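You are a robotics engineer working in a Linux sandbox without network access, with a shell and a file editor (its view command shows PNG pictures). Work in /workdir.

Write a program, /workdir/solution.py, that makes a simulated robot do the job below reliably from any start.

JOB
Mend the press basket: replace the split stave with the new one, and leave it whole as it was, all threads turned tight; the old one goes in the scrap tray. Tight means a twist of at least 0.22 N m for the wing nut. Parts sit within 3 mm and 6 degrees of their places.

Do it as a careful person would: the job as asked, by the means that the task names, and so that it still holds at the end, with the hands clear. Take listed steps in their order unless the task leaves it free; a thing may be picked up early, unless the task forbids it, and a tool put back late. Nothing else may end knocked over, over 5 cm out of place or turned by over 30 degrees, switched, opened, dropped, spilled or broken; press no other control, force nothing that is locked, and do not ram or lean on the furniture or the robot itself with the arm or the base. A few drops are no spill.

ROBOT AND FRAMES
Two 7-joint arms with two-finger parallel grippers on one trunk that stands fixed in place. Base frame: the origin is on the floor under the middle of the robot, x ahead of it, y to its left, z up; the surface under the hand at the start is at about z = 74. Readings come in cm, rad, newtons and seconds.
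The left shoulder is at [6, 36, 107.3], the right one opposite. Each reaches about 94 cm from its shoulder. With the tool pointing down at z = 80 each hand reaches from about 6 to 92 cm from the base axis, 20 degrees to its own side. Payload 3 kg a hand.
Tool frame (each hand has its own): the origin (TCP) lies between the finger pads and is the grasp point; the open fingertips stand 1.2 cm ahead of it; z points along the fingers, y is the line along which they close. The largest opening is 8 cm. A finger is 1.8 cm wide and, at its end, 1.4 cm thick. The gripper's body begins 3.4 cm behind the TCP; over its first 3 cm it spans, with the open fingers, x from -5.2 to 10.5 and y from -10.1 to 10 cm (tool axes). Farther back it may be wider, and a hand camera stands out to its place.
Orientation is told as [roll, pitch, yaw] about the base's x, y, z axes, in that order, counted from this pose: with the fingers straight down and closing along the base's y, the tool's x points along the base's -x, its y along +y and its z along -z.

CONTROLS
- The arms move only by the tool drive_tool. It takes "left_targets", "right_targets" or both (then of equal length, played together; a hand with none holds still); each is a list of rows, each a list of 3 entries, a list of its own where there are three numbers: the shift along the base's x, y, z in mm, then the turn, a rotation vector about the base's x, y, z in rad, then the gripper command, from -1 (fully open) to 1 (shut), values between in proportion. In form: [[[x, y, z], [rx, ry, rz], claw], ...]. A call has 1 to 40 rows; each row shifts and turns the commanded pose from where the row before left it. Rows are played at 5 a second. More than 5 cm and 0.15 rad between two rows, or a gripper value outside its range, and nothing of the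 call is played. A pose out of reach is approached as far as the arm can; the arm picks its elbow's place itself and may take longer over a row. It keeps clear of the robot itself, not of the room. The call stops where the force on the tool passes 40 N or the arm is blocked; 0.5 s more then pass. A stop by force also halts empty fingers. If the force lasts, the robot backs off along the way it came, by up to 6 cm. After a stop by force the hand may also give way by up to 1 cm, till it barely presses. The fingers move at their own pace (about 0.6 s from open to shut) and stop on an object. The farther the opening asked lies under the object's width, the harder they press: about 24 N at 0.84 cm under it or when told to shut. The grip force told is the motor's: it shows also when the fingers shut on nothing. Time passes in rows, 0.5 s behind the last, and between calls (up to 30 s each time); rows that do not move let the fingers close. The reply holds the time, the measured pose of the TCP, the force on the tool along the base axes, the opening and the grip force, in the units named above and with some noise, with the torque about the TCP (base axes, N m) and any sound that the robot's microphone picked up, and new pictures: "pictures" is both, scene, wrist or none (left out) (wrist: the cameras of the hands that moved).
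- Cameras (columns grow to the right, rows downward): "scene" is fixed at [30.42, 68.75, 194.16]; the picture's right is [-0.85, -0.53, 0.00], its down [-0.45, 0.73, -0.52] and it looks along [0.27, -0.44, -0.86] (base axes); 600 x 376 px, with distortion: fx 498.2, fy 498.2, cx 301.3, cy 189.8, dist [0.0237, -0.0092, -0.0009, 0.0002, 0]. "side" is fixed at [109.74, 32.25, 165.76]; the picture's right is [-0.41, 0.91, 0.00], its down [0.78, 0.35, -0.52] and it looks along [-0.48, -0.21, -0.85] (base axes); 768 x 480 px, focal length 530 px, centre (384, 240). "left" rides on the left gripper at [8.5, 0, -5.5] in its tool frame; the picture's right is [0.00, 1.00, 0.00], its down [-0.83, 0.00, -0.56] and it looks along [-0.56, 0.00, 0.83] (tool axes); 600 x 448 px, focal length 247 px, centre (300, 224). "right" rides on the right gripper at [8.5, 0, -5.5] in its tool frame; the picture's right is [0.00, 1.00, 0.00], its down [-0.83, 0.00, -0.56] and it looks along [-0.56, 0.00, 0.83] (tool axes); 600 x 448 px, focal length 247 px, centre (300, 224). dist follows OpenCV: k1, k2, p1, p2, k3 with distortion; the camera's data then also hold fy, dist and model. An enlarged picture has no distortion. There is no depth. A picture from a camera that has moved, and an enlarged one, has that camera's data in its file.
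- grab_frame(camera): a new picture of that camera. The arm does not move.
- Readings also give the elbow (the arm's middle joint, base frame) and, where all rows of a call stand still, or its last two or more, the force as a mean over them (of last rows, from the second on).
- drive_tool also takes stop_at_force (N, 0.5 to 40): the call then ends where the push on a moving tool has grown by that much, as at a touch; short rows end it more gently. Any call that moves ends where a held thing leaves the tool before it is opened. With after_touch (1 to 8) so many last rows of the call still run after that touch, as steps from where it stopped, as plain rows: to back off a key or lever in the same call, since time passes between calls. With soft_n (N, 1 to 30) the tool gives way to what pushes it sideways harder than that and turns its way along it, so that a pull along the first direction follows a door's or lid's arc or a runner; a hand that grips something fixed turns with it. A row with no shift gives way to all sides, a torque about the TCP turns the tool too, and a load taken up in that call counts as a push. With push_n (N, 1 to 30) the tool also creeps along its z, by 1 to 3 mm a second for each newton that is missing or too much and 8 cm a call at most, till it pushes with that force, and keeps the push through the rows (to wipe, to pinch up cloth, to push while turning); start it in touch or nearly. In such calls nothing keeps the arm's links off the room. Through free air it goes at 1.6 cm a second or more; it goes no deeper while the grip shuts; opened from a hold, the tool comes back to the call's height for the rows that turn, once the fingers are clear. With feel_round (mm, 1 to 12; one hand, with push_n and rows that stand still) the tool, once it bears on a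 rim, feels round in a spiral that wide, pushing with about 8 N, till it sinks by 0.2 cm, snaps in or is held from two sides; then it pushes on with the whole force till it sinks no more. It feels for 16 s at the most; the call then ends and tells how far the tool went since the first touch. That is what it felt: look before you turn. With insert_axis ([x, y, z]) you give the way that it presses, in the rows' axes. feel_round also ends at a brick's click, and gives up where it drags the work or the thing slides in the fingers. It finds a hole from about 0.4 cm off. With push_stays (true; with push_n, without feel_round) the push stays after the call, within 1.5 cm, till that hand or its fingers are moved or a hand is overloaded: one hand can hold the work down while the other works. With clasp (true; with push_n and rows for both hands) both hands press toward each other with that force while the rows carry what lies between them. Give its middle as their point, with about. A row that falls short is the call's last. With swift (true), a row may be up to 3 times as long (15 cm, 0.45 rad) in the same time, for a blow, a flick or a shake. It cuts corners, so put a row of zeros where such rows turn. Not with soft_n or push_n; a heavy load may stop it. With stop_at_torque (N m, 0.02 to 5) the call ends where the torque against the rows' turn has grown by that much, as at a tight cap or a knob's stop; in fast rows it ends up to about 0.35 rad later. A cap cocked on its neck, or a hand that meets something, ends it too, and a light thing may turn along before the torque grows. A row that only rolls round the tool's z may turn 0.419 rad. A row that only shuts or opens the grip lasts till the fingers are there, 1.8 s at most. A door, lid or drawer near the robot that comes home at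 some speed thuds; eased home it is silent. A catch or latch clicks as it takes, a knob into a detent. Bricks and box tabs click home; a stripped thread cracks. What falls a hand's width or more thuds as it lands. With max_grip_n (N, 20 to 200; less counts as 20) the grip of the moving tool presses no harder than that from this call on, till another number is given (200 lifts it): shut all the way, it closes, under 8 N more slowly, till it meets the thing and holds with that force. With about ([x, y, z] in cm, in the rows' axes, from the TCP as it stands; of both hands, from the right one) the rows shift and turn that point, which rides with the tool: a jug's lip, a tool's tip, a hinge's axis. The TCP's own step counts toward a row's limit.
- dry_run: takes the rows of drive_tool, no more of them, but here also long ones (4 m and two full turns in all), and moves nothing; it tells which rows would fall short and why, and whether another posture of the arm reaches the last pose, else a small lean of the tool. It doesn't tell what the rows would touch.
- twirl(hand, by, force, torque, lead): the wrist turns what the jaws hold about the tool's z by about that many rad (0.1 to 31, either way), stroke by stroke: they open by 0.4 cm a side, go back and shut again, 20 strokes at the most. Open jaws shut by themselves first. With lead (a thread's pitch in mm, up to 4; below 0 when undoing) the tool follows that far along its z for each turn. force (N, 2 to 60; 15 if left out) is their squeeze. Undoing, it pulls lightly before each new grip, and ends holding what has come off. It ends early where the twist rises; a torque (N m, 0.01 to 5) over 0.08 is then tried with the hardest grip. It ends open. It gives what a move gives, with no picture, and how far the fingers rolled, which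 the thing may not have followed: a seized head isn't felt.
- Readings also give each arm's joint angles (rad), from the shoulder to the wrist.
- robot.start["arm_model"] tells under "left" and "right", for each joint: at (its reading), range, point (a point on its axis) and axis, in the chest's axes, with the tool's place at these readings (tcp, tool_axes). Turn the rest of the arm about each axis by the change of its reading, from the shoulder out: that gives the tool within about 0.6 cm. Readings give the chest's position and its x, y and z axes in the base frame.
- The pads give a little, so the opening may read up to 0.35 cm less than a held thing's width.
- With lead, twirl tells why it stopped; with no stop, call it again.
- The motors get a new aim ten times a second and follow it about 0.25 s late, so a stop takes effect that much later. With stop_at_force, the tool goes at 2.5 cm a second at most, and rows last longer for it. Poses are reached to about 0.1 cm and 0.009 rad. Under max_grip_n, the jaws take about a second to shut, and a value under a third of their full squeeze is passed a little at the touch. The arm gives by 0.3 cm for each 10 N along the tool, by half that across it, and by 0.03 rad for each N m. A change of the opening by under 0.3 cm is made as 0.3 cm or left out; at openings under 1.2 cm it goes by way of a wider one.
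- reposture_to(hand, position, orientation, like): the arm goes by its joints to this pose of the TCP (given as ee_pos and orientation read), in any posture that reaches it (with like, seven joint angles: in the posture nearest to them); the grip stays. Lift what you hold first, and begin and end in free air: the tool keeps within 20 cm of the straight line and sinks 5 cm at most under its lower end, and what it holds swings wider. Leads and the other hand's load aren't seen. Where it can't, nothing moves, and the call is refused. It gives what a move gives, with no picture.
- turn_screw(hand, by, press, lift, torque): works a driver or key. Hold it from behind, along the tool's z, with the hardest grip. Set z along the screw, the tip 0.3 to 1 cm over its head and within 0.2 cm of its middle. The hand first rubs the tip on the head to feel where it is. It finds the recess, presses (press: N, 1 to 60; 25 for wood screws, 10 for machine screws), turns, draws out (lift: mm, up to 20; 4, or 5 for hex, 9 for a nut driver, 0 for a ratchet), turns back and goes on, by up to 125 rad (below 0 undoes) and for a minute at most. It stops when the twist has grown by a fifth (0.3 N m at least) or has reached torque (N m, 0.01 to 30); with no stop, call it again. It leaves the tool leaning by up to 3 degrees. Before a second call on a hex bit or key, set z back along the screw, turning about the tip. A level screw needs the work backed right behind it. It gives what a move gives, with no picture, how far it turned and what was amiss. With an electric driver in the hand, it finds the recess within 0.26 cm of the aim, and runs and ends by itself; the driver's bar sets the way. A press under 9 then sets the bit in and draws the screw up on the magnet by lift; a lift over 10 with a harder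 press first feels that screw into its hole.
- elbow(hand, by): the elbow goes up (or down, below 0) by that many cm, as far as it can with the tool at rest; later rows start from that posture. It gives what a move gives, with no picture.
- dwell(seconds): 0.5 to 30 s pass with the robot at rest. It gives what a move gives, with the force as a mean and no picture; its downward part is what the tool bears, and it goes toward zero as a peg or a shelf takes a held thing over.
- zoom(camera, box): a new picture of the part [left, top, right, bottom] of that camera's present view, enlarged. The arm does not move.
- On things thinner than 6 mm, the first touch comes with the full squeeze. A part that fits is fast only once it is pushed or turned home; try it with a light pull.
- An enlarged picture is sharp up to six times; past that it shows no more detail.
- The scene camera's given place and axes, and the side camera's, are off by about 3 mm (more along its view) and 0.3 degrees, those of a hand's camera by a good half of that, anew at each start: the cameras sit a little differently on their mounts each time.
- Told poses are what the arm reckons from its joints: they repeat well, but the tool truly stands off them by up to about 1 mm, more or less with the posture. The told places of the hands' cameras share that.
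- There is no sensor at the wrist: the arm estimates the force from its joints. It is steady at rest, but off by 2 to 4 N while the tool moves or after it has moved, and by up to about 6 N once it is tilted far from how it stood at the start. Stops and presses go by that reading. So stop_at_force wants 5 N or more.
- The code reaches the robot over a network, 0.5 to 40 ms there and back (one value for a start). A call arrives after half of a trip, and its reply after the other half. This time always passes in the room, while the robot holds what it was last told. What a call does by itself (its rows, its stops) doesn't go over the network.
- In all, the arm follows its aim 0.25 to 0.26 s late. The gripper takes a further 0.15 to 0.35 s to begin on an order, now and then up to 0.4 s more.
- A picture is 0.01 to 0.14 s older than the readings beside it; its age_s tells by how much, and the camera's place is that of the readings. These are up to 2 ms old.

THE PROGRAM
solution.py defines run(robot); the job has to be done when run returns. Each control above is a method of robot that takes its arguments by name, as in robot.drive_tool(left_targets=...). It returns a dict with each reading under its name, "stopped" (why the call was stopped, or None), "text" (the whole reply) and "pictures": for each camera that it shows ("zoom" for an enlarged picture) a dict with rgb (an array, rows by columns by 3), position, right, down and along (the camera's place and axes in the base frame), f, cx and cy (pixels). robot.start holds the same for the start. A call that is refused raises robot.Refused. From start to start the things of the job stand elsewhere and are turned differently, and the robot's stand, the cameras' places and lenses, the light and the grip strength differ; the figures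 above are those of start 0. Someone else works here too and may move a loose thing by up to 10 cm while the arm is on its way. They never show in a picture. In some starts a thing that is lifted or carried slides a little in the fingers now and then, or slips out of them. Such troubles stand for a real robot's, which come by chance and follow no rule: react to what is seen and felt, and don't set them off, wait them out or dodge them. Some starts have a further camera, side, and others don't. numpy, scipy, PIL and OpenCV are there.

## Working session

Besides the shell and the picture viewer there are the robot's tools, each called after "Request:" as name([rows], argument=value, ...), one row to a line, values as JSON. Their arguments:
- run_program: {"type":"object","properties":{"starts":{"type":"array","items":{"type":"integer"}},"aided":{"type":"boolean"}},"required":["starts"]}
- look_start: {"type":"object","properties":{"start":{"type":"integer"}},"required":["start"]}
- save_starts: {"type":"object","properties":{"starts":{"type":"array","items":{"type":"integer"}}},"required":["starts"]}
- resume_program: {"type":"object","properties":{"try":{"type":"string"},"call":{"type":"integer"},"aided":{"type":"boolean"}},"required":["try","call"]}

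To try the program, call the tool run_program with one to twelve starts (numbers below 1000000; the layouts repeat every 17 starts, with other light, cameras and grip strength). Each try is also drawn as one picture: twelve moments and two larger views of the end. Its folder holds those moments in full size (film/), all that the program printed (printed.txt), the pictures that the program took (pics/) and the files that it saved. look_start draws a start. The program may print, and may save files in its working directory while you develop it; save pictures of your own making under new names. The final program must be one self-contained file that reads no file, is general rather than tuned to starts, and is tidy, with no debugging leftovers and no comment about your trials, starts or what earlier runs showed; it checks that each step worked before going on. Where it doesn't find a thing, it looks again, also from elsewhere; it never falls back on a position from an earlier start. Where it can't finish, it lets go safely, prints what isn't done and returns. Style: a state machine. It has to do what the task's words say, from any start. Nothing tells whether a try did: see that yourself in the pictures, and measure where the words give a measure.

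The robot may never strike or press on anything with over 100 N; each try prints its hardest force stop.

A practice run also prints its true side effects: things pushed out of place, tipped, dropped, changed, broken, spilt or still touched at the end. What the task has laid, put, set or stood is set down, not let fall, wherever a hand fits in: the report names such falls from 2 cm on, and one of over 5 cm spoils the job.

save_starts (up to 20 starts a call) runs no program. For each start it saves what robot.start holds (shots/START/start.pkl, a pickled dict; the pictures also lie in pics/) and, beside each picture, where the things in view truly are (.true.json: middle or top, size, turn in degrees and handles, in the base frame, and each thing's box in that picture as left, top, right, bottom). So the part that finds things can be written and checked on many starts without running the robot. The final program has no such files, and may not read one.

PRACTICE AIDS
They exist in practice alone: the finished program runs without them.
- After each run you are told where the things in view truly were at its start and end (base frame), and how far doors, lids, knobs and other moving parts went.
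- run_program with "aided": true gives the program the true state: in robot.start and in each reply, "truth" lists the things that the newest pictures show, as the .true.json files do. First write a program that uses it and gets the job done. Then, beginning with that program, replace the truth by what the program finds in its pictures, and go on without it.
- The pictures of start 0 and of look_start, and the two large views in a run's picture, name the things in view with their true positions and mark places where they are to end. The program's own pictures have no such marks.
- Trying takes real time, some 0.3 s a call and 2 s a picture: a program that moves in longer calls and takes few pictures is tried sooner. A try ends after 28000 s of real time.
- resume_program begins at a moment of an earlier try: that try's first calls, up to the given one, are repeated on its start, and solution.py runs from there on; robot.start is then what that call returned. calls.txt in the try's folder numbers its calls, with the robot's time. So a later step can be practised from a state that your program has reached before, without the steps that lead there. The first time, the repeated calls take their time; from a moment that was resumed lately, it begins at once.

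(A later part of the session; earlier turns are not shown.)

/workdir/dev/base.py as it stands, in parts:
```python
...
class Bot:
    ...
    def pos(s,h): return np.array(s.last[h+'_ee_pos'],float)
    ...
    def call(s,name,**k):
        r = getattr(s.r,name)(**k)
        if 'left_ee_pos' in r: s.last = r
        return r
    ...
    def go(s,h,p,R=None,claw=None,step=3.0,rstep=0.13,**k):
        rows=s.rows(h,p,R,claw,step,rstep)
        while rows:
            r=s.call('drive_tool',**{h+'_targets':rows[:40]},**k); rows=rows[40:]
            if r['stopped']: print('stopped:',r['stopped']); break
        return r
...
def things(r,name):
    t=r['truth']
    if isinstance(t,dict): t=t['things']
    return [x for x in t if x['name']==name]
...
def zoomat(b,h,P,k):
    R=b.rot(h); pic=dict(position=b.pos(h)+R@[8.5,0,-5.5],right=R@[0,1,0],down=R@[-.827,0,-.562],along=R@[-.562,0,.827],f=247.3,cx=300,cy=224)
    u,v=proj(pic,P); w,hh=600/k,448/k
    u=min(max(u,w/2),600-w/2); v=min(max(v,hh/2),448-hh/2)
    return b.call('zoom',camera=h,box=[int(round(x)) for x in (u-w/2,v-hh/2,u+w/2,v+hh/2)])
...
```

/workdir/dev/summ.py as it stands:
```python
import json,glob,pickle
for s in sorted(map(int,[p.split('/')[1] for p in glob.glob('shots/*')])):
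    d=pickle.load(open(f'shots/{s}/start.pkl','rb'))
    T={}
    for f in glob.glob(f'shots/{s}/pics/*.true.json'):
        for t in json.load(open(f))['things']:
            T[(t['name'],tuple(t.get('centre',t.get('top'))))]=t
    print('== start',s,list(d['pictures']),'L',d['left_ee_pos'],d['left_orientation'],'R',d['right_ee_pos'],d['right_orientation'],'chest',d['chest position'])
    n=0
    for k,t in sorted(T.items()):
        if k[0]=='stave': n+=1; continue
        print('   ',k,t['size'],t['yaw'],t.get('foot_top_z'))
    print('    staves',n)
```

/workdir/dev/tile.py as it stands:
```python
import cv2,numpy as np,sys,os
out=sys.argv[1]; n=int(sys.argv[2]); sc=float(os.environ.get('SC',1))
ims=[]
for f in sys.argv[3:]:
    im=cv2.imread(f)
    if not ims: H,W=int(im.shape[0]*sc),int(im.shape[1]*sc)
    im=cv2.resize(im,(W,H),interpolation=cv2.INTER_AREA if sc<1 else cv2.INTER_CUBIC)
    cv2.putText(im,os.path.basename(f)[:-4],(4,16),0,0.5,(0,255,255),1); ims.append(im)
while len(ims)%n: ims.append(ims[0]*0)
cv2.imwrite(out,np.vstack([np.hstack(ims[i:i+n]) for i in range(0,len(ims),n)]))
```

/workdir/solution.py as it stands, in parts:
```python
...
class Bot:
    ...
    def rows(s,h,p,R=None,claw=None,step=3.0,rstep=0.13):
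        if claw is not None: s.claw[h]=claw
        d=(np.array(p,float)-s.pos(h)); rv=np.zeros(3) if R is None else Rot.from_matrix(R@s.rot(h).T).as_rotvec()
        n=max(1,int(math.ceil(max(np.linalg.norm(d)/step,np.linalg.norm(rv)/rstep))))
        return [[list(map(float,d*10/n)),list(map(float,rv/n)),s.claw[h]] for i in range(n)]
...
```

```bash
cd /workdir/runs/004_start7/pics; python3 ../../../dev/tile.py ../../../dev/t.png 2 *_zoom.png; tail -12 ../calls.txt
```

```text
89 120.2 s grab_frame
90 121.0 s drive_tool
91 122.1 s drive_tool
92 124.2 s drive_tool
93 124.9 s drive_tool
94 126.5 s drive_tool
95 129.1 s drive_tool
96 130.4 s drive_tool
97 130.4 s grab_frame
98 130.4 s zoom
99 131.2 s drive_tool
100 131.2 s zoom
```

View /workdir/dev/t.png

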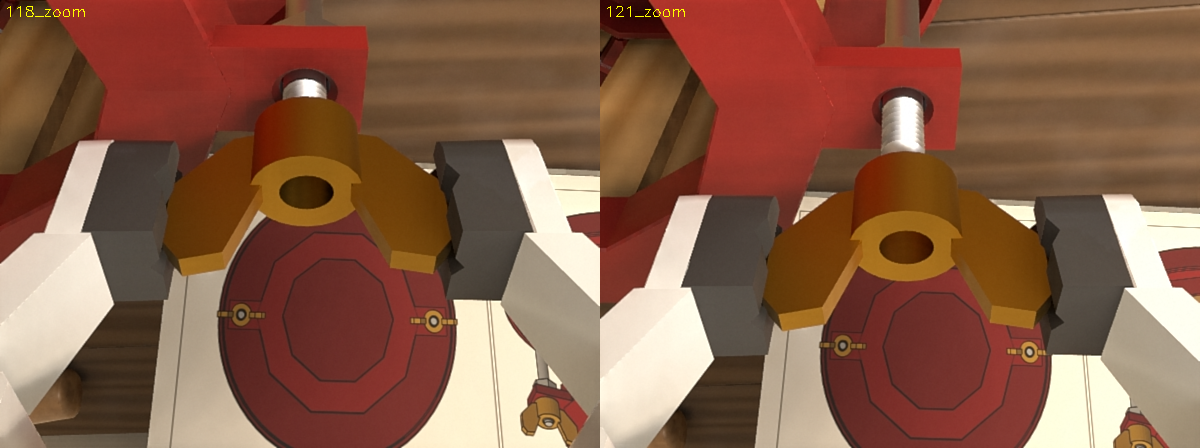

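```bash
cd /workdir; cat > dev/e4.py <<'E'
def claw(w): return float(np.clip(1-w/4.0,-1,1))
def run(robot):
    b=Bot(robot); h='left'; b.claw[h]=1.0
    b.last=robot.dwell(seconds=0.5)
    Z=[[0,0,0],[0,0,0],1.0]
    def st(tag):
        r=b.call('grab_frame',camera=h); t=max(things(r,'wing nut'),key=lambda t:t['centre'][1]); r=b.last
        print(tag,r['time_s'],r[h+'_ee_pos'],r[h+'_orientation'],'F',r[h+'_force'],'T',r[h+'_torque'],t['centre'],t['yaw'],t['tilt'],r['stopped'],r['text'].split('chest axes')[1].split('\n')[1:])
    st('s')
    for i in range(8):
        b.call('drive_tool',left_targets=[[[0,0,-2.0 if i<5 else -1.0],[0,0,0],1.0],Z,Z]); st('dn%d'%i)
    for i in range(2):
        b.call('drive_tool',left_targets=[Z,Z]); st('z')
    for i in range(4):
        b.call('drive_tool',left_targets=[[[0,0,-0.15],[0,0,-math.pi/8],1.0]]*2+[Z,Z]); st('turn')
    for i in range(4):
        b.call('drive_tool',left_targets=[[[0,0,1.0],[0,0,0],1.0],Z,Z]); st('up')
    zoomat(b,h,b.pos(h)-[0,0,1],2.5)
E
cat dev/base.py dev/e4.py > solution.py
```

```text
(no output)
```

Request:
resume_program(try="004_start7", call=99, aided=true)

```text
start 7: the program ran to its end; ended at 153 s after 39 calls; force stops 0; side effects: basket nut is still touched; picture: runs/005_start7/film.png
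truly, at the start (base frame, cm): juice pan middle [62.0, 10.1, 80.4], turned -95.0 degrees; new stave middle [45.6, 29.2, 79.8], turned -81.0 degrees; stave middle [57.0, 7.2, 80.0], turned -59.0 degrees; stave middle [59.7, 4.8, 80.0], turned -23.0 degrees; stave middle [63.3, 4.5, 80.0], turned 13.0 degrees; stave middle [66.3, 6.3, 80.0], turned 49.0 degrees; stave middle [67.8, 9.6, 80.0], turned 85.0 degrees; stave middle [67.0, 13.1, 80.0], turned 121.0 degrees; stave middle [64.3, 15.5, 80.0], turned 157.0 degrees; stave middle [60.7, 15.8, 80.0], turned -167.0 degrees; stave middle [57.7, 14.0, 80.0], turned -131.0 degrees; top hoop middle [62.0, 10.1, 84.6], turned -95.0 degrees; wing nut middle [62.8, 18.7, 86.6], turned -95.0 degrees; wing nut middle [61.2, 1.6, 86.6], turned -95.0 degrees; split stave middle [56.2, 10.7, 80.0], turned -95.0 degrees; basket scrap top [60.6, -19.7, 74.4], turned -94.0 degrees
truly, at the end (base frame, cm): juice pan middle [62.0, 10.2, 80.4], turned -96.0 degrees; new stave middle [45.6, 29.2, 79.8], turned -81.0 degrees; stave middle [57.0, 7.2, 80.0], turned -60.0 degrees; stave middle [59.7, 4.8, 80.0], turned -24.0 degrees; stave middle [63.3, 4.5, 80.0], turned 12.0 degrees; stave middle [66.3, 6.3, 80.0], turned 48.0 degrees; stave middle [67.8, 9.6, 80.0], turned 84.0 degrees; stave middle [67.0, 13.1, 80.0], turned 120.0 degrees; stave middle [64.3, 15.5, 80.0], turned 156.0 degrees; stave middle [60.7, 15.8, 80.0], turned -168.0 degrees; stave middle [57.7, 14.0, 80.0], turned -132.0 degrees; top hoop middle [62.0, 10.2, 84.6], turned -96.0 degrees; wing nut middle [62.8, 18.7, 87.3], turned 87.0 degrees; wing nut middle [61.2, 1.6, 86.6], turned -95.0 degrees; split stave middle [56.2, 10.7, 80.0], turned -96.0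 degrees; basket scrap top [60.6, -19.7, 74.4], turned -94.0 degrees
9.27] [-0.002, -0.005, -0.082] F [-1.3, -0.8, -1.0] T [0.11, -0.17, 0.03] [62.9, 18.8, 88.6] -93.0 0 None []
dn0 133.3 [62.81, 18.75, 89.0] [-0.002, -0.005, -0.082] F [-0.9, -0.7, -0.7] T [0.09, -0.14, 0.03] [62.9, 18.8, 88.3] -93.0 0 None []
dn1 134.5 [62.82, 18.74, 88.85] [-0.002, -0.005, -0.082] F [-1.1, -0.4, -0.4] T [0.07, -0.18, 0.02] [62.9, 18.7, 88.2] -93.0 0 None []
dn2 135.6 [62.84, 18.75, 88.63] [-0.001, -0.007, -0.082] F [-1.0, -0.6, -0.4] T [0.07, -0.15, 0.0] [62.9, 18.7, 87.9] -93.0 0 None []
dn3 136.8 [62.81, 18.73, 88.42] [-0.002, -0.005, -0.082] F [-1.3, -0.7, 0.2] T [0.04, -0.14, 0.01] [62.9, 18.7, 87.7] -93.0 0 None []
dn4 137.9 [62.83, 18.75, 88.21] [-0.002, -0.005, -0.082] F [-1.2, -0.8, 0.4] T [0.07, -0.12, 0.02] [62.9, 18.7, 87.5] -93.0 2 None []
dn5 139.0 [62.79, 18.71, 88.08] [-0.002, -0.005, -0.082] F [-2.9, -1.6, -0.1] T [0.07, -0.14, 0.02] [62.8, 18.7, 87.4] -93.0 0 None []
dn6 140.2 [62.79, 18.71, 88.08] [-0.002, -0.005, -0.082] F [-5.0, -2.0, 1.0] T [0.06, -0.13, 0.03] [62.8, 18.7, 87.4] -94.0 0 None []
dn7 141.3 [62.79, 18.71, 88.08] [-0.002, -0.005, -0.082] F [-5.8, -1.7, 2.9] T [0.07, -0.11, 0.03] [62.8, 18.7, 87.4] -94.0 0 None []
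z 142.3 [62.79, 18.71, 88.08] [-0.002, -0.005, -0.082] F [-5.7, -1.7, 3.0] T [0.08, -0.11, 0.02] [62.8, 18.7, 87.4] -94.0 0 None []
z 143.2 [62.79, 18.71, 88.08] [-0.002, -0.005, -0.082] F [-5.8, -1.6, 3.0] T [0.07, -0.1, 0.03] [62.8, 18.7, 87.4] -94.0 0 None []
turn 144.6 [62.81, 18.74, 88.07] [-0.002, -0.005, -0.864] F [-2.6, -0.1, 3.5] T [-0.1, -0.09, 0.03] [62.8, 18.7, 87.3] -138.0 0 None []
turn 145.9 [62.83, 18.74, 88.05] [-0.002, -0.007, -1.651] F [-2.4, 0.8, 3.9] T [0.16, -0.25, 0.01] [62.8, 18.7, 87.3] 177.0 0 None []
turn 147.2 [62.86, 18.74, 88.01] [-0.002, -0.007, -2.437] F [-1.9, 0.1, 3.0] T [0.0, -0.09, 0.07] [62.8, 18.7, 87.3] 132.0 0 None []
turn 148.6 [62.87, 18.71, 87.99] [-0.002, -0.007, 3.06] F [-1.5, 0.4, 3.8] T [0.09, -0.1, 0.08] [62.8, 18.7, 87.3] 86.0 0 None []
up 149.7 [62.87, 18.71, 87.99] [-0.002, -0.007, 3.06] F [-1.5, 0.3, 4.0] T [0.09, -0.1, 0.08] [62.8, 18.7, 87.3] 86.0 0 None []
up 150.8 [62.87, 18.71, 87.99] [-0.002, -0.007, 3.061] F [-0.7, 0.0, 0.9] T [0.09, -0.12, 0.03] [62.8, 18.7, 87.3] 87.0 0 None []
up 152.0 [62.87, 18.71, 87.99] [-0.002, -0.007, 3.061] F [-0.5, -0.2, -2.2] T [0.1, -0.12, 0.03] [62.8, 18.7, 87.3] 87.0 0 None []
up 153.1 [62.87, 18.71, 87.99] [-0.002, -0.007, 3.061] F [-0.5, -0.4, -5.2] T [0.09, -0.12, 0.03] [62.8, 18.7, 87.3] 87.0 0 None []
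```

```bash
cd /workdir; for d in runs/*; do echo $d; stat -c '%y %n' $d/solution.py $d/calls.txt $d/film.png; done; stat -c '%y %n' dev/e*.py; ls runs/005_start7; head -3 runs/005_start7/printed.txt
cat > dev/e5.py <<'E'
import time
def run(robot):
    b=Bot(robot); h='left'
    t=time.time()
    def lap(n):
        nonlocal t
        print(n,'real',round(time.time()-t,2),'sim',b.last['time_s']); t=time.time()
    b.call('dwell',seconds=3); lap('dwell3')
    b.go(h,b.pos(h)+[0,0,6],step=0.5); lap('move')
    b.call('grab_frame',camera=h); lap('frame')
    b.call('zoom',camera=h,box=[200,150,400,300]); lap('zoom')
    b.call('grab_frame',camera='scene'); lap('scene')
    b.call('drive_tool',left_targets=[[[0,0,0],[0,0,0],-1]]); lap('row')
    print(time.ctime())
E
cat dev/base.py dev/e5.py > solution.py
```

```text
runs/002_start7
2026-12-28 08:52:12.883700072 +0000 runs/002_start7/solution.py
1970-01-01 00:00:00.000000000 +0000 runs/002_start7/calls.txt
1970-01-01 00:00:00.000000000 +0000 runs/002_start7/film.png
runs/003_start7
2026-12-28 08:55:20.365744229 +0000 runs/003_start7/solution.py
1970-01-01 00:00:00.000000000 +0000 runs/003_start7/calls.txt
1970-01-01 00:00:00.000000000 +0000 runs/003_start7/film.png
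runs/004_start7
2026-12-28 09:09:09.138884464 +0000 runs/004_start7/solution.py
1970-01-01 00:00:00.000000000 +0000 runs/004_start7/calls.txt
1970-01-01 00:00:00.000000000 +0000 runs/004_start7/film.png
runs/005_start7
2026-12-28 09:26:05.181490724 +0000 runs/005_start7/solution.py
1970-01-01 00:00:00.000000000 +0000 runs/005_start7/calls.txt
1970-01-01 00:00:00.000000000 +0000 runs/005_start7/film.png
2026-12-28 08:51:29.187569068 +0000 dev/e1.py
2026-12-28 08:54:34.504358837 +0000 dev/e2.py
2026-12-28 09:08:02.340725276 +0000 dev/e3.py
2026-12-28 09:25:04.087382216 +0000 dev/e4.py
calls.txt
film
film.png
pics
printed.txt
solution.py
s 132.2 [62.82, 18.74, 89.27] [-0.002, -0.005, -0.082] F [-1.3, -0.8, -1.0] T [0.11, -0.17, 0.03] [62.9, 18.8, 88.6] -93.0 0 None []
dn0 133.3 [62.81, 18.75, 89.0] [-0.002, -0.005, -0.082] F [-0.9, -0.7, -0.7] T [0.09, -0.14, 0.03] [62.9, 18.8, 88.3] -93.0 0 None []
dn1 134.5 [62.82, 18.74, 88.85] [-0.002, -0.005, -0.082] F [-1.1, -0.4, -0.4] T [0.07, -0.18, 0.02] [62.9, 18.7, 88.2] -93.0 0 None []
```

Request:
run_program(starts=[0,1,2,3])

```text
start 0: the program ran to its end; ended at 7 s after 6 calls; force stops 0; side effects: none; picture: runs/006_start0/film.png
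truly, at the start (base frame, cm): juice pan middle [69.5, 13.3, 80.4], turned -108.0 degrees; new stave middle [62.3, 36.3, 79.8], turned -88.0 degrees; stave middle [63.9, 11.5, 80.0], turned -72.0 degrees; stave middle [66.0, 8.6, 80.0], turned -36.0 degrees; stave middle [69.4, 7.5, 80.0], turned 0.0 degrees; stave middle [72.9, 8.6, 80.0], turned 36.0 degrees; stave middle [75.0, 11.5, 80.0], turned 72.0 degrees; stave middle [75.0, 15.0, 80.0], turned 108.0 degrees; stave middle [72.9, 18.0, 80.0], turned 144.0 degrees; stave middle [69.5, 19.1, 80.0], turned 180.0 degrees; stave middle [66.1, 18.0, 80.0], turned -144.0 degrees; top hoop middle [69.5, 13.3, 84.6], turned -108.0 degrees; wing nut middle [72.1, 21.4, 86.6], turned -108.0 degrees; wing nut middle [66.8, 5.1, 86.6], turned -108.0 degrees; split stave middle [64.0, 15.1, 80.0], turned -108.0 degrees; basket scrap top [68.7, -14.2, 74.4], turned -53.0 degrees
truly, at the end (base frame, cm): juice pan middle [69.5, 13.3, 80.4], turned -108.0 degrees; new stave middle [62.3, 36.3, 79.8], turned -88.0 degrees; stave middle [63.9, 11.5, 80.0], turned -72.0 degrees; stave middle [66.0, 8.6, 80.0], turned -36.0 degrees; stave middle [69.4, 7.5, 80.0], turned 0.0 degrees; stave middle [72.9, 8.6, 80.0], turned 36.0 degrees; stave middle [75.0, 11.5, 80.0], turned 72.0 degrees; stave middle [75.0, 15.0, 80.0], turned 108.0 degrees; stave middle [72.9, 18.0, 80.0], turned 144.0 degrees; stave middle [69.5, 19.1, 80.0], turned 180.0 degrees; stave middle [66.1, 18.0, 80.0], turned -144.0 degrees; top hoop middle [69.5, 13.3, 84.6], turned -108.0 degrees; wing nut middle [72.1, 21.4, 86.6], turned -108.0 degrees; wing nut middle [66.8, 5.1, 86.6], turned -108.0 degrees; split stave middle [64.0, 15.1, 80.0],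 turned -108.0 degrees; basket scrap top [68.7, -14.2, 74.4], turned -53.0 degrees
dwell3 real 7.29 sim 3.5
move real 5.75 sim 6.5
frame real 1.66 sim 6.5
zoom real 0.82 sim 6.5
scene real 0.92 sim 6.5
row real 1.51 sim 7.3
Mon Dec 28 09:45:36 2026

start 1: the program ran to its end; ended at 7 s after 6 calls; force stops 0; side effects: none; picture: runs/006_start1/film.png
truly, at the start (base frame, cm): juice pan middle [43.8, 2.7, 80.4], turned -64.0 degrees; new stave middle [53.0, 23.0, 79.8], turned -101.0 degrees; stave middle [41.0, -2.4, 80.0], turned -28.0 degrees; stave middle [44.6, -3.1, 80.0], turned 8.0 degrees; stave middle [47.8, -1.5, 80.0], turned 44.0 degrees; stave middle [49.5, 1.6, 80.0], turned 80.0 degrees; stave middle [49.0, 5.2, 80.0], turned 116.0 degrees; stave middle [46.5, 7.8, 80.0], turned 152.0 degrees; stave middle [43.0, 8.4, 80.0], turned -172.0 degrees; stave middle [39.8, 6.9, 80.0], turned -136.0 degrees; stave middle [38.1, 3.7, 80.0], turned -100.0 degrees; top hoop middle [43.8, 2.7, 84.6], turned -64.0 degrees; wing nut middle [40.1, 10.5, 86.6], turned -64.0 degrees; wing nut middle [47.5, -5.1, 86.6], turned -64.0 degrees; split stave middle [38.6, 0.2, 80.0], turned -64.0 degrees; basket scrap top [64.7, -25.3, 74.4], turned -91.0 degrees
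truly, at the end (base frame, cm): juice pan middle [43.8, 2.7, 80.4], turned -64.0 degrees; new stave middle [53.0, 23.0, 79.8], turned -101.0 degrees; stave middle [41.0, -2.4, 80.0], turned -28.0 degrees; stave middle [44.6, -3.1, 80.0], turned 8.0 degrees; stave middle [47.8, -1.5, 80.0], turned 44.0 degrees; stave middle [49.5, 1.6, 80.0], turned 80.0 degrees; stave middle [49.0, 5.2, 80.0], turned 116.0 degrees; stave middle [46.5, 7.8, 80.0], turned 152.0 degrees; stave middle [43.0, 8.4, 80.0], turned -172.0 degrees; stave middle [39.8, 6.9, 80.0], turned -136.0 degrees; stave middle [38.1, 3.7, 80.0], turned -100.0 degrees; top hoop middle [43.8, 2.7, 84.6], turned -64.0 degrees; wing nut middle [40.1, 10.5, 86.6], turned -64.0 degrees; wing nut middle [47.5, -5.1, 86.6], turned -64.0 degrees; split stave middle [38.6, 0.2, 80.0], turned -64.0 degrees; basket scrap top [64.7, -25.3, 74.4], turned -91.0 degrees
dwell3 real 6.31 sim 3.6
move real 5.5 sim 6.5
frame real 2.18 sim 6.5
zoom real 1.44 sim 6.5
scene real 1.36 sim 6.5
row real 2.09 sim 7.3
Mon Dec 28 09:45:37 2026

start 2: the program ran to its end; ended at 7 s after 6 calls; force stops 0; side effects: none; picture: runs/006_start2/film.png
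truly, at the start (base frame, cm): juice pan middle [65.0, 11.4, 80.4], turned -48.0 degrees; new stave middle [48.9, 36.1, 79.8], turned -99.0 degrees; stave middle [63.8, 5.8, 80.0], turned -12.0 degrees; stave middle [67.4, 6.2, 80.0], turned 24.0 degrees; stave middle [70.1, 8.6, 80.0], turned 60.0 degrees; stave middle [70.8, 12.1, 80.0], turned 96.0 degrees; stave middle [69.3, 15.3, 80.0], turned 132.0 degrees; stave middle [66.2, 17.1, 80.0], turned 168.0 degrees; stave middle [62.6, 16.7, 80.0], turned -156.0 degrees; stave middle [60.0, 14.3, 80.0], turned -120.0 degrees; stave middle [59.3, 10.8, 80.0], turned -84.0 degrees; top hoop middle [65.0, 11.4, 84.6], turned -48.0 degrees; wing nut middle [59.2, 17.8, 86.6], turned -48.0 degrees; wing nut middle [70.8, 5.1, 86.6], turned -48.0 degrees; split stave middle [60.7, 7.5, 80.0], turned -48.0 degrees; basket scrap top [64.2, -16.3, 74.4], turned -86.0 degrees
truly, at the end (base frame, cm): juice pan middle [65.0, 11.4, 80.4], turned -48.0 degrees; new stave middle [48.9, 36.1, 79.8], turned -99.0 degrees; stave middle [63.8, 5.8, 80.0], turned -12.0 degrees; stave middle [67.4, 6.2, 80.0], turned 24.0 degrees; stave middle [70.1, 8.6, 80.0], turned 60.0 degrees; stave middle [70.8, 12.1, 80.0], turned 96.0 degrees; stave middle [69.3, 15.3, 80.0], turned 132.0 degrees; stave middle [66.2, 17.1, 80.0], turned 168.0 degrees; stave middle [62.6, 16.7, 80.0], turned -156.0 degrees; stave middle [60.0, 14.3, 80.0], turned -120.0 degrees; stave middle [59.3, 10.8, 80.0], turned -84.0 degrees; top hoop middle [65.0, 11.4, 84.6], turned -48.0 degrees; wing nut middle [59.2, 17.8, 86.6], turned -48.0 degrees; wing nut middle [70.8, 5.1, 86.6], turned -48.0 degrees; split stave middle [60.7, 7.5, 80.0], turned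 -48.0 degrees; basket scrap top [64.2, -16.3, 74.4], turned -86.0 degrees
dwell3 real 8.07 sim 3.6
move real 5.47 sim 6.5
frame real 1.7 sim 6.5
zoom real 0.95 sim 6.5
scene real 1.13 sim 6.5
row real 2.47 sim 7.3
Mon Dec 28 09:45:38 2026

start 3: the program ran to its end; ended at 7 s after 6 calls; force stops 0; side effects: none; picture: runs/006_start3/film.png
truly, at the start (base frame, cm): juice pan middle [67.6, 12.5, 80.4], turned -94.0 degrees; new stave middle [66.6, 33.2, 79.8], turned -87.0 degrees; stave middle [62.7, 9.5, 80.0], turned -58.0 degrees; stave middle [65.4, 7.1, 80.0], turned -22.0 degrees; stave middle [69.0, 6.9, 80.0], turned 14.0 degrees; stave middle [72.0, 8.8, 80.0], turned 50.0 degrees; stave middle [73.4, 12.1, 80.0], turned 86.0 degrees; stave middle [72.5, 15.6, 80.0], turned 122.0 degrees; stave middle [69.8, 17.9, 80.0], turned 158.0 degrees; stave middle [66.2, 18.1, 80.0], turned -166.0 degrees; stave middle [63.2, 16.3, 80.0], turned -130.0 degrees; top hoop middle [67.6, 12.5, 84.6], turned -94.0 degrees; wing nut middle [68.3, 21.1, 86.6], turned -94.0 degrees; wing nut middle [67.0, 3.9, 86.6], turned -94.0 degrees; split stave middle [61.8, 13.0, 80.0], turned -94.0 degrees; basket scrap top [76.3, -13.1, 74.4], turned -100.0 degrees
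truly, at the end (base frame, cm): juice pan middle [67.6, 12.5, 80.4], turned -94.0 degrees; new stave middle [66.6, 33.2, 79.8], turned -87.0 degrees; stave middle [62.7, 9.5, 80.0], turned -58.0 degrees; stave middle [65.4, 7.1, 80.0], turned -22.0 degrees; stave middle [69.0, 6.9, 80.0], turned 14.0 degrees; stave middle [72.0, 8.8, 80.0], turned 50.0 degrees; stave middle [73.4, 12.1, 80.0], turned 86.0 degrees; stave middle [72.5, 15.6, 80.0], turned 122.0 degrees; stave middle [69.8, 17.9, 80.0], turned 158.0 degrees; stave middle [66.2, 18.1, 80.0], turned -166.0 degrees; stave middle [63.2, 16.3, 80.0], turned -130.0 degrees; top hoop middle [67.6, 12.5, 84.6], turned -94.0 degrees; wing nut middle [68.3, 21.1, 86.6], turned -94.0 degrees; wing nut middle [67.0, 3.9, 86.6], turned -94.0 degrees; split stave middle [61.8, 13.0, 80.0], turned -94.0 degrees; basket scrap top [76.3, -13.1, 74.4], turned -100.0 degrees
dwell3 real 6.27 sim 3.6
move real 5.66 sim 6.5
frame real 1.82 sim 6.5
zoom real 0.96 sim 6.5
scene real 1.05 sim 6.5
row real 1.44 sim 7.2
Mon Dec 28 09:45:36 2026
```

```bash
cd /workdir
cat > dev/base.py <<'E'
import numpy as np, cv2, math, pickle
from scipy.spatial.transform import Rotation as Rot
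R0 = np.diag([-1.0, 1.0, -1.0])
PI=math.pi
def ori2R(o): return Rot.from_euler('xyz', o).as_matrix() @ R0
def R2ori(R): return Rot.from_matrix(R @ R0).as_euler('xyz')
def Rz(a): return Rot.from_rotvec([0,0,a]).as_matrix()
def Ry(a): return Rot.from_rotvec([0,a,0]).as_matrix()
def Rx(a): return Rot.from_rotvec([a,0,0]).as_matrix()
def down(yaw, pitch=0.0): return Rz(yaw) @ Ry(pitch) @ R0
def claw(w): return float(np.clip(1-w/4.0,-1,1))
LOG=open('log.txt','w')
def log(*a): print(*a,file=LOG,flush=True)
PICS=[]
class Bot:
    def __init__(s, robot): s.r=robot; s.last=robot.start; s.n=0
    def call(s,name,**k):
        r=getattr(s.r,name)(**k); s.n+=1
        if 'left_ee_pos' in r: s.last=r
        if 'truth' in r: s.truth=r['truth']
        return r
class Arm:
    def __init__(s,b,h,cl=-1.0): s.b=b; s.h=h; s.claw=cl; s.sync(); s.rows=[]
    def get(s,k): return s.b.last[s.h+'_'+k]
    pos=property(lambda s:np.array(s.get('ee_pos'),float))
    rot=property(lambda s:ori2R(s.get('orientation')))
    F=property(lambda s:np.array(s.get('force'),float))
    def sync(s): s.p=s.pos; s.R=s.rot
    def by(s,d=(0,0,0),rv=(0,0,0),step=4.0,rstep=0.14):
        d=np.array(d,float); rv=np.array(rv,float)
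        n=max(1,int(math.ceil(max(np.linalg.norm(d)/step,np.linalg.norm(rv)/rstep)-1e-9)))
        s.rows+=[[list(map(float,d*10/n)),list(map(float,rv/n)),s.claw]]*n
        s.p=s.p+d; s.R=Rot.from_rotvec(rv).as_matrix()@s.R
        return s
    def to(s,p,R=None,**k):
        return s.by(np.array(p,float)-s.p,(0,0,0) if R is None else Rot.from_matrix(R@s.R.T).as_rotvec(),**k)
    def roll(s,a,dz=0.0): return s.by([0,0,dz],-a*s.R[:,2],rstep=0.41)
    def wait(s,n=1): s.rows+=[[[0,0,0],[0,0,0],s.claw]]*n; return s
    def jaw(s,w): s.claw=claw(w); return s.wait()
    def run(s,tag=None,**k):
        rows,s.rows=s.rows,[]
        while rows:
            r=s.b.call('drive_tool',**{s.h+'_targets':rows[:40]},**k); rows=rows[40:]
            if r['stopped']: s.sync(); break
        s.show(tag or '')
        return r
    def show(s,tag):
        r=s.b.last; g=s.get
        log('#%d'%s.b.n,tag,s.h[0],'t',r['time_s'],g('ee_pos'),g('orientation'),'F',g('force'),'T',g('torque'),'w',g('grip_width'),g('finger_force'),'q7',g('joint angles')[6],r['stopped'] or '',r['text'].split('chest axes')[1].split('\n')[1:] or '')
    def look(s,target,dist,yaw,elev):
        R=down(yaw,math.radians(elev)-math.atan2(0.827,0.562))
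        return s.to(np.array(target)-dist*(R@np.array([-0.562,0,0.827]))-R@np.array([8.5,0,-5.5]),R)
    def zoom(s,P,k,tag,*names):
        R=s.rot; pic=dict(position=s.pos+R@[8.5,0,-5.5],right=R@[0,1,0],down=R@[-.827,0,-.562],along=R@[-.562,0,.827],f=247.3,cx=300,cy=224)
        u,v=proj(pic,P); w,hh=600/k,448/k
        u=min(max(u,w/2),600-w/2); v=min(max(v,hh/2),448-hh/2)
        r=s.b.call('zoom',camera=s.h,box=[int(round(x)) for x in (u-w/2,v-hh/2,u+w/2,v+hh/2)]) if k>1 else s.b.call('grab_frame',camera=s.h)
        pic=dict(list(r['pictures'].values())[0]); pic.update(tag=tag,tcp=s.pos,R=s.rot,width=s.get('grip_width'),hand=s.h,truth=r.get('truth'))
        pickle.dump(pic,open('pic_%03d_%s.pkl'%(s.b.n,tag),'wb'))
        tr(r,*names)
        return r
def things(r,name): return [x for x in r['truth'] if x['name']==name]
def proj(pic,P):
    d=np.asarray(P,float)-pic['position']
    z=d@pic['along']
    return np.stack([pic['cx']+pic['f']*(d@pic['right'])/z,pic['cy']+pic['f']*(d@pic['down'])/z],-1)
def tr(r,*names):
    for n in names:
        log('    ',n,[(t['centre'],t['yaw'],t['tilt']) for t in things(r,n)])
E
cat > dev/e6.py <<'E'
def run(robot):
    b=Bot(robot); b.call('dwell',seconds=0.5)
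    L=Arm(b,'left',1.0); Rr=Arm(b,'right')
    c=np.array([62.02,10.15,0]); yaw=math.radians(-5); u=np.array([-math.sin(yaw),math.cos(yaw),0]); n=-np.array([math.cos(yaw),math.sin(yaw),0]); Z=np.array([0,0,1.0])
    def put_nut(xy):
        L.by([0,0,4]).to([xy[0],xy[1],92]).to([xy[0],xy[1],77.5],down(0)).run('over')
        L.zoom(L.pos-[0,0,.6],4,'nutheld','wing nut')
        L.by([0,0,-2.2],step=0.2).run('touch',stop_at_force=5)
        L.jaw(5.6).by([0,0,6]).run('left nut')
        L.zoom([xy[0],xy[1],75],4,'nuttable','wing nut')
        L.by([0,0,12]).run()
    put_nut([62,45])
    L.look(c+8.6*u+86*Z,15,yaw,45).run(); L.zoom(c+8.6*u+86*Z,6,'rod')
    L.look(c+8.6*u+86*Z,15,yaw,88).run(); L.zoom(c+8.6*u+86*Z,6,'rod')
    p=c-8.6*u
    L.to(p+95*Z,down(yaw)).roll(-PI).to(p+87.3*Z).wait().run('at')
    for i in range(6):
        L.jaw(0).roll(PI,0.0625).wait().jaw(5.4).roll(-PI).wait().jaw(0).roll(PI,0.0625).wait()
        if i<5: L.jaw(5.4).roll(-PI)
        L.run('strokes')
    L.by([0,0,0.2]).wait(2).run('pull')
    put_nut([68,45])
    L.look(c+84*Z,26,yaw,88).run(); L.zoom(c+85*Z,2.3,'hoop','top hoop','juice pan')
    g=c+5.8*n
    L.to(g+95*Z,down(yaw)).roll(-PI/2).jaw(4.5).to(g+84.8*Z).wait().run('at hoop')
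    L.zoom(g,1,'hoopat')
    L.jaw(0).wait(2).run('grip'); L.zoom(g,1,'hoopgrip','top hoop')
    for i in range(4):
        L.by([0,0,0.4],step=0.2).wait(2).run('lift'); L.zoom(g,1,'hooplift','top hoop','stave')
    L.by([0,0,4],step=1).wait(2).run('lifted'); L.zoom(g,1,'hooplifted','top hoop','stave')
    L.by([0,0,14]).run()
    Rr.by([0,-10,0]).look(c+103*Z,24,PI/2,-15).run('right look'); Rr.zoom(c+103*Z,2.3,'under','top hoop')
    L.by([0,0,0],Rz(yaw)@np.array([-0.6,0,0])).run('tilt'); Rr.zoom(c+103*Z,2.3,'under','top hoop')
    L.by([0,0,0],Rz(yaw)@np.array([0.6,0,0])).to([62,58,100]).to([62,58,77.5]).run()
    L.by([0,0,-3],step=0.2).run('touch',stop_at_force=6)
    L.jaw(4.5).by([0,0,10]).run(); L.zoom(g,1,'hooptable','top hoop')
    Rr.by([0,0,8]).look(c+82*Z,26,yaw,88).run(); Rr.zoom(c+82*Z,2.3,'open','stave','split stave')
    Rr.look(c+82*Z,26,yaw,50).run(); Rr.zoom(c+82*Z,2.3,'open')
    Rr.to(g+98*Z,down(yaw)).roll(PI/2).jaw(3.2).to(g+84.2*Z).wait().run('at stave')
    Rr.jaw(0).wait(2).run('grip'); Rr.zoom(g+80*Z,1.6,'stavegrip','split stave')
    Rr.by([0,0,0.6],step=0.2).wait(2).run('pull'); Rr.by([0,0,2.5],step=0.5).wait(2).run('pull'); Rr.zoom(g+80*Z,1.6,'stavepull','split stave','stave')
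    Rr.by([0,0,10]).run(); Rr.zoom(Rr.pos-4*Z,1.6,'staveheld','split stave')
    Rr.to([60,-20,100]).run()
    L.to([60,40,102]).run(); L.roll(PI/2).look(g+76*Z,26,yaw,88).run(); L.zoom(g+76*Z,6,'pocket')
    L.look(g+76*Z,20,yaw,50).run(); L.zoom(g+76*Z,6,'pocket')
    L.look(g+78*Z,20,yaw-0.9,55).run(); L.zoom(g+76*Z,5,'pocket')
E
cat dev/base.py dev/e6.py > solution.py
```

```text
(no output)
```

Request:
resume_program(try="004_start7", call=99, aided=true)

```text
start 7: the program ran to its end; ended at 279 s after 70 calls; force stops 0; side effects: basket split stave is still touched; picture: runs/007_start7/film.png
truly, at the start (base frame, cm): juice pan middle [62.0, 10.1, 80.4], turned -95.0 degrees; new stave middle [45.6, 29.2, 79.8], turned -81.0 degrees; stave middle [57.0, 7.2, 80.0], turned -59.0 degrees; stave middle [59.7, 4.8, 80.0], turned -23.0 degrees; stave middle [63.3, 4.5, 80.0], turned 13.0 degrees; stave middle [66.3, 6.3, 80.0], turned 49.0 degrees; stave middle [67.8, 9.6, 80.0], turned 85.0 degrees; stave middle [67.0, 13.1, 80.0], turned 121.0 degrees; stave middle [64.3, 15.5, 80.0], turned 157.0 degrees; stave middle [60.7, 15.8, 80.0], turned -167.0 degrees; stave middle [57.7, 14.0, 80.0], turned -131.0 degrees; top hoop middle [62.0, 10.1, 84.6], turned -95.0 degrees; wing nut middle [62.8, 18.7, 86.6], turned -95.0 degrees; wing nut middle [61.2, 1.6, 86.6], turned -95.0 degrees; split stave middle [56.2, 10.7, 80.0], turned -95.0 degrees; basket scrap top [60.6, -19.7, 74.4], turned -94.0 degrees
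truly, at the end (base frame, cm): juice pan middle [62.0, 10.0, 80.4], turned -96.0 degrees; new stave middle [45.6, 29.2, 79.8], turned -81.0 degrees; stave middle [56.5, 6.8, 80.0], turned -60.0 degrees; stave middle [59.6, 4.7, 80.0], turned -24.0 degrees; stave middle [63.2, 4.3, 80.0], turned 12.0 degrees; stave middle [66.3, 6.1, 80.0], turned 48.0 degrees; stave middle [67.7, 9.4, 80.0], turned 84.0 degrees; stave middle [67.0, 12.9, 80.0], turned 120.0 degrees; stave middle [64.3, 15.3, 80.0], turned 156.0 degrees; stave middle [60.7, 15.7, 80.0], turned -168.0 degrees; stave middle [57.6, 13.9, 80.0], turned -132.0 degrees; top hoop middle [67.7, 57.5, 74.8], turned -95.0 degrees; wing nut middle [62.1, 45.0, 75.2], turned -89.0 degrees; wing nut middle [68.1, 45.1, 75.2], turned -86.0 degrees; split stave middle [59.5, -19.7, 95.7], turned -90.0 degrees; basket scrap top [60.6, -19.7, 74.4], turned -94.0 degrees
```

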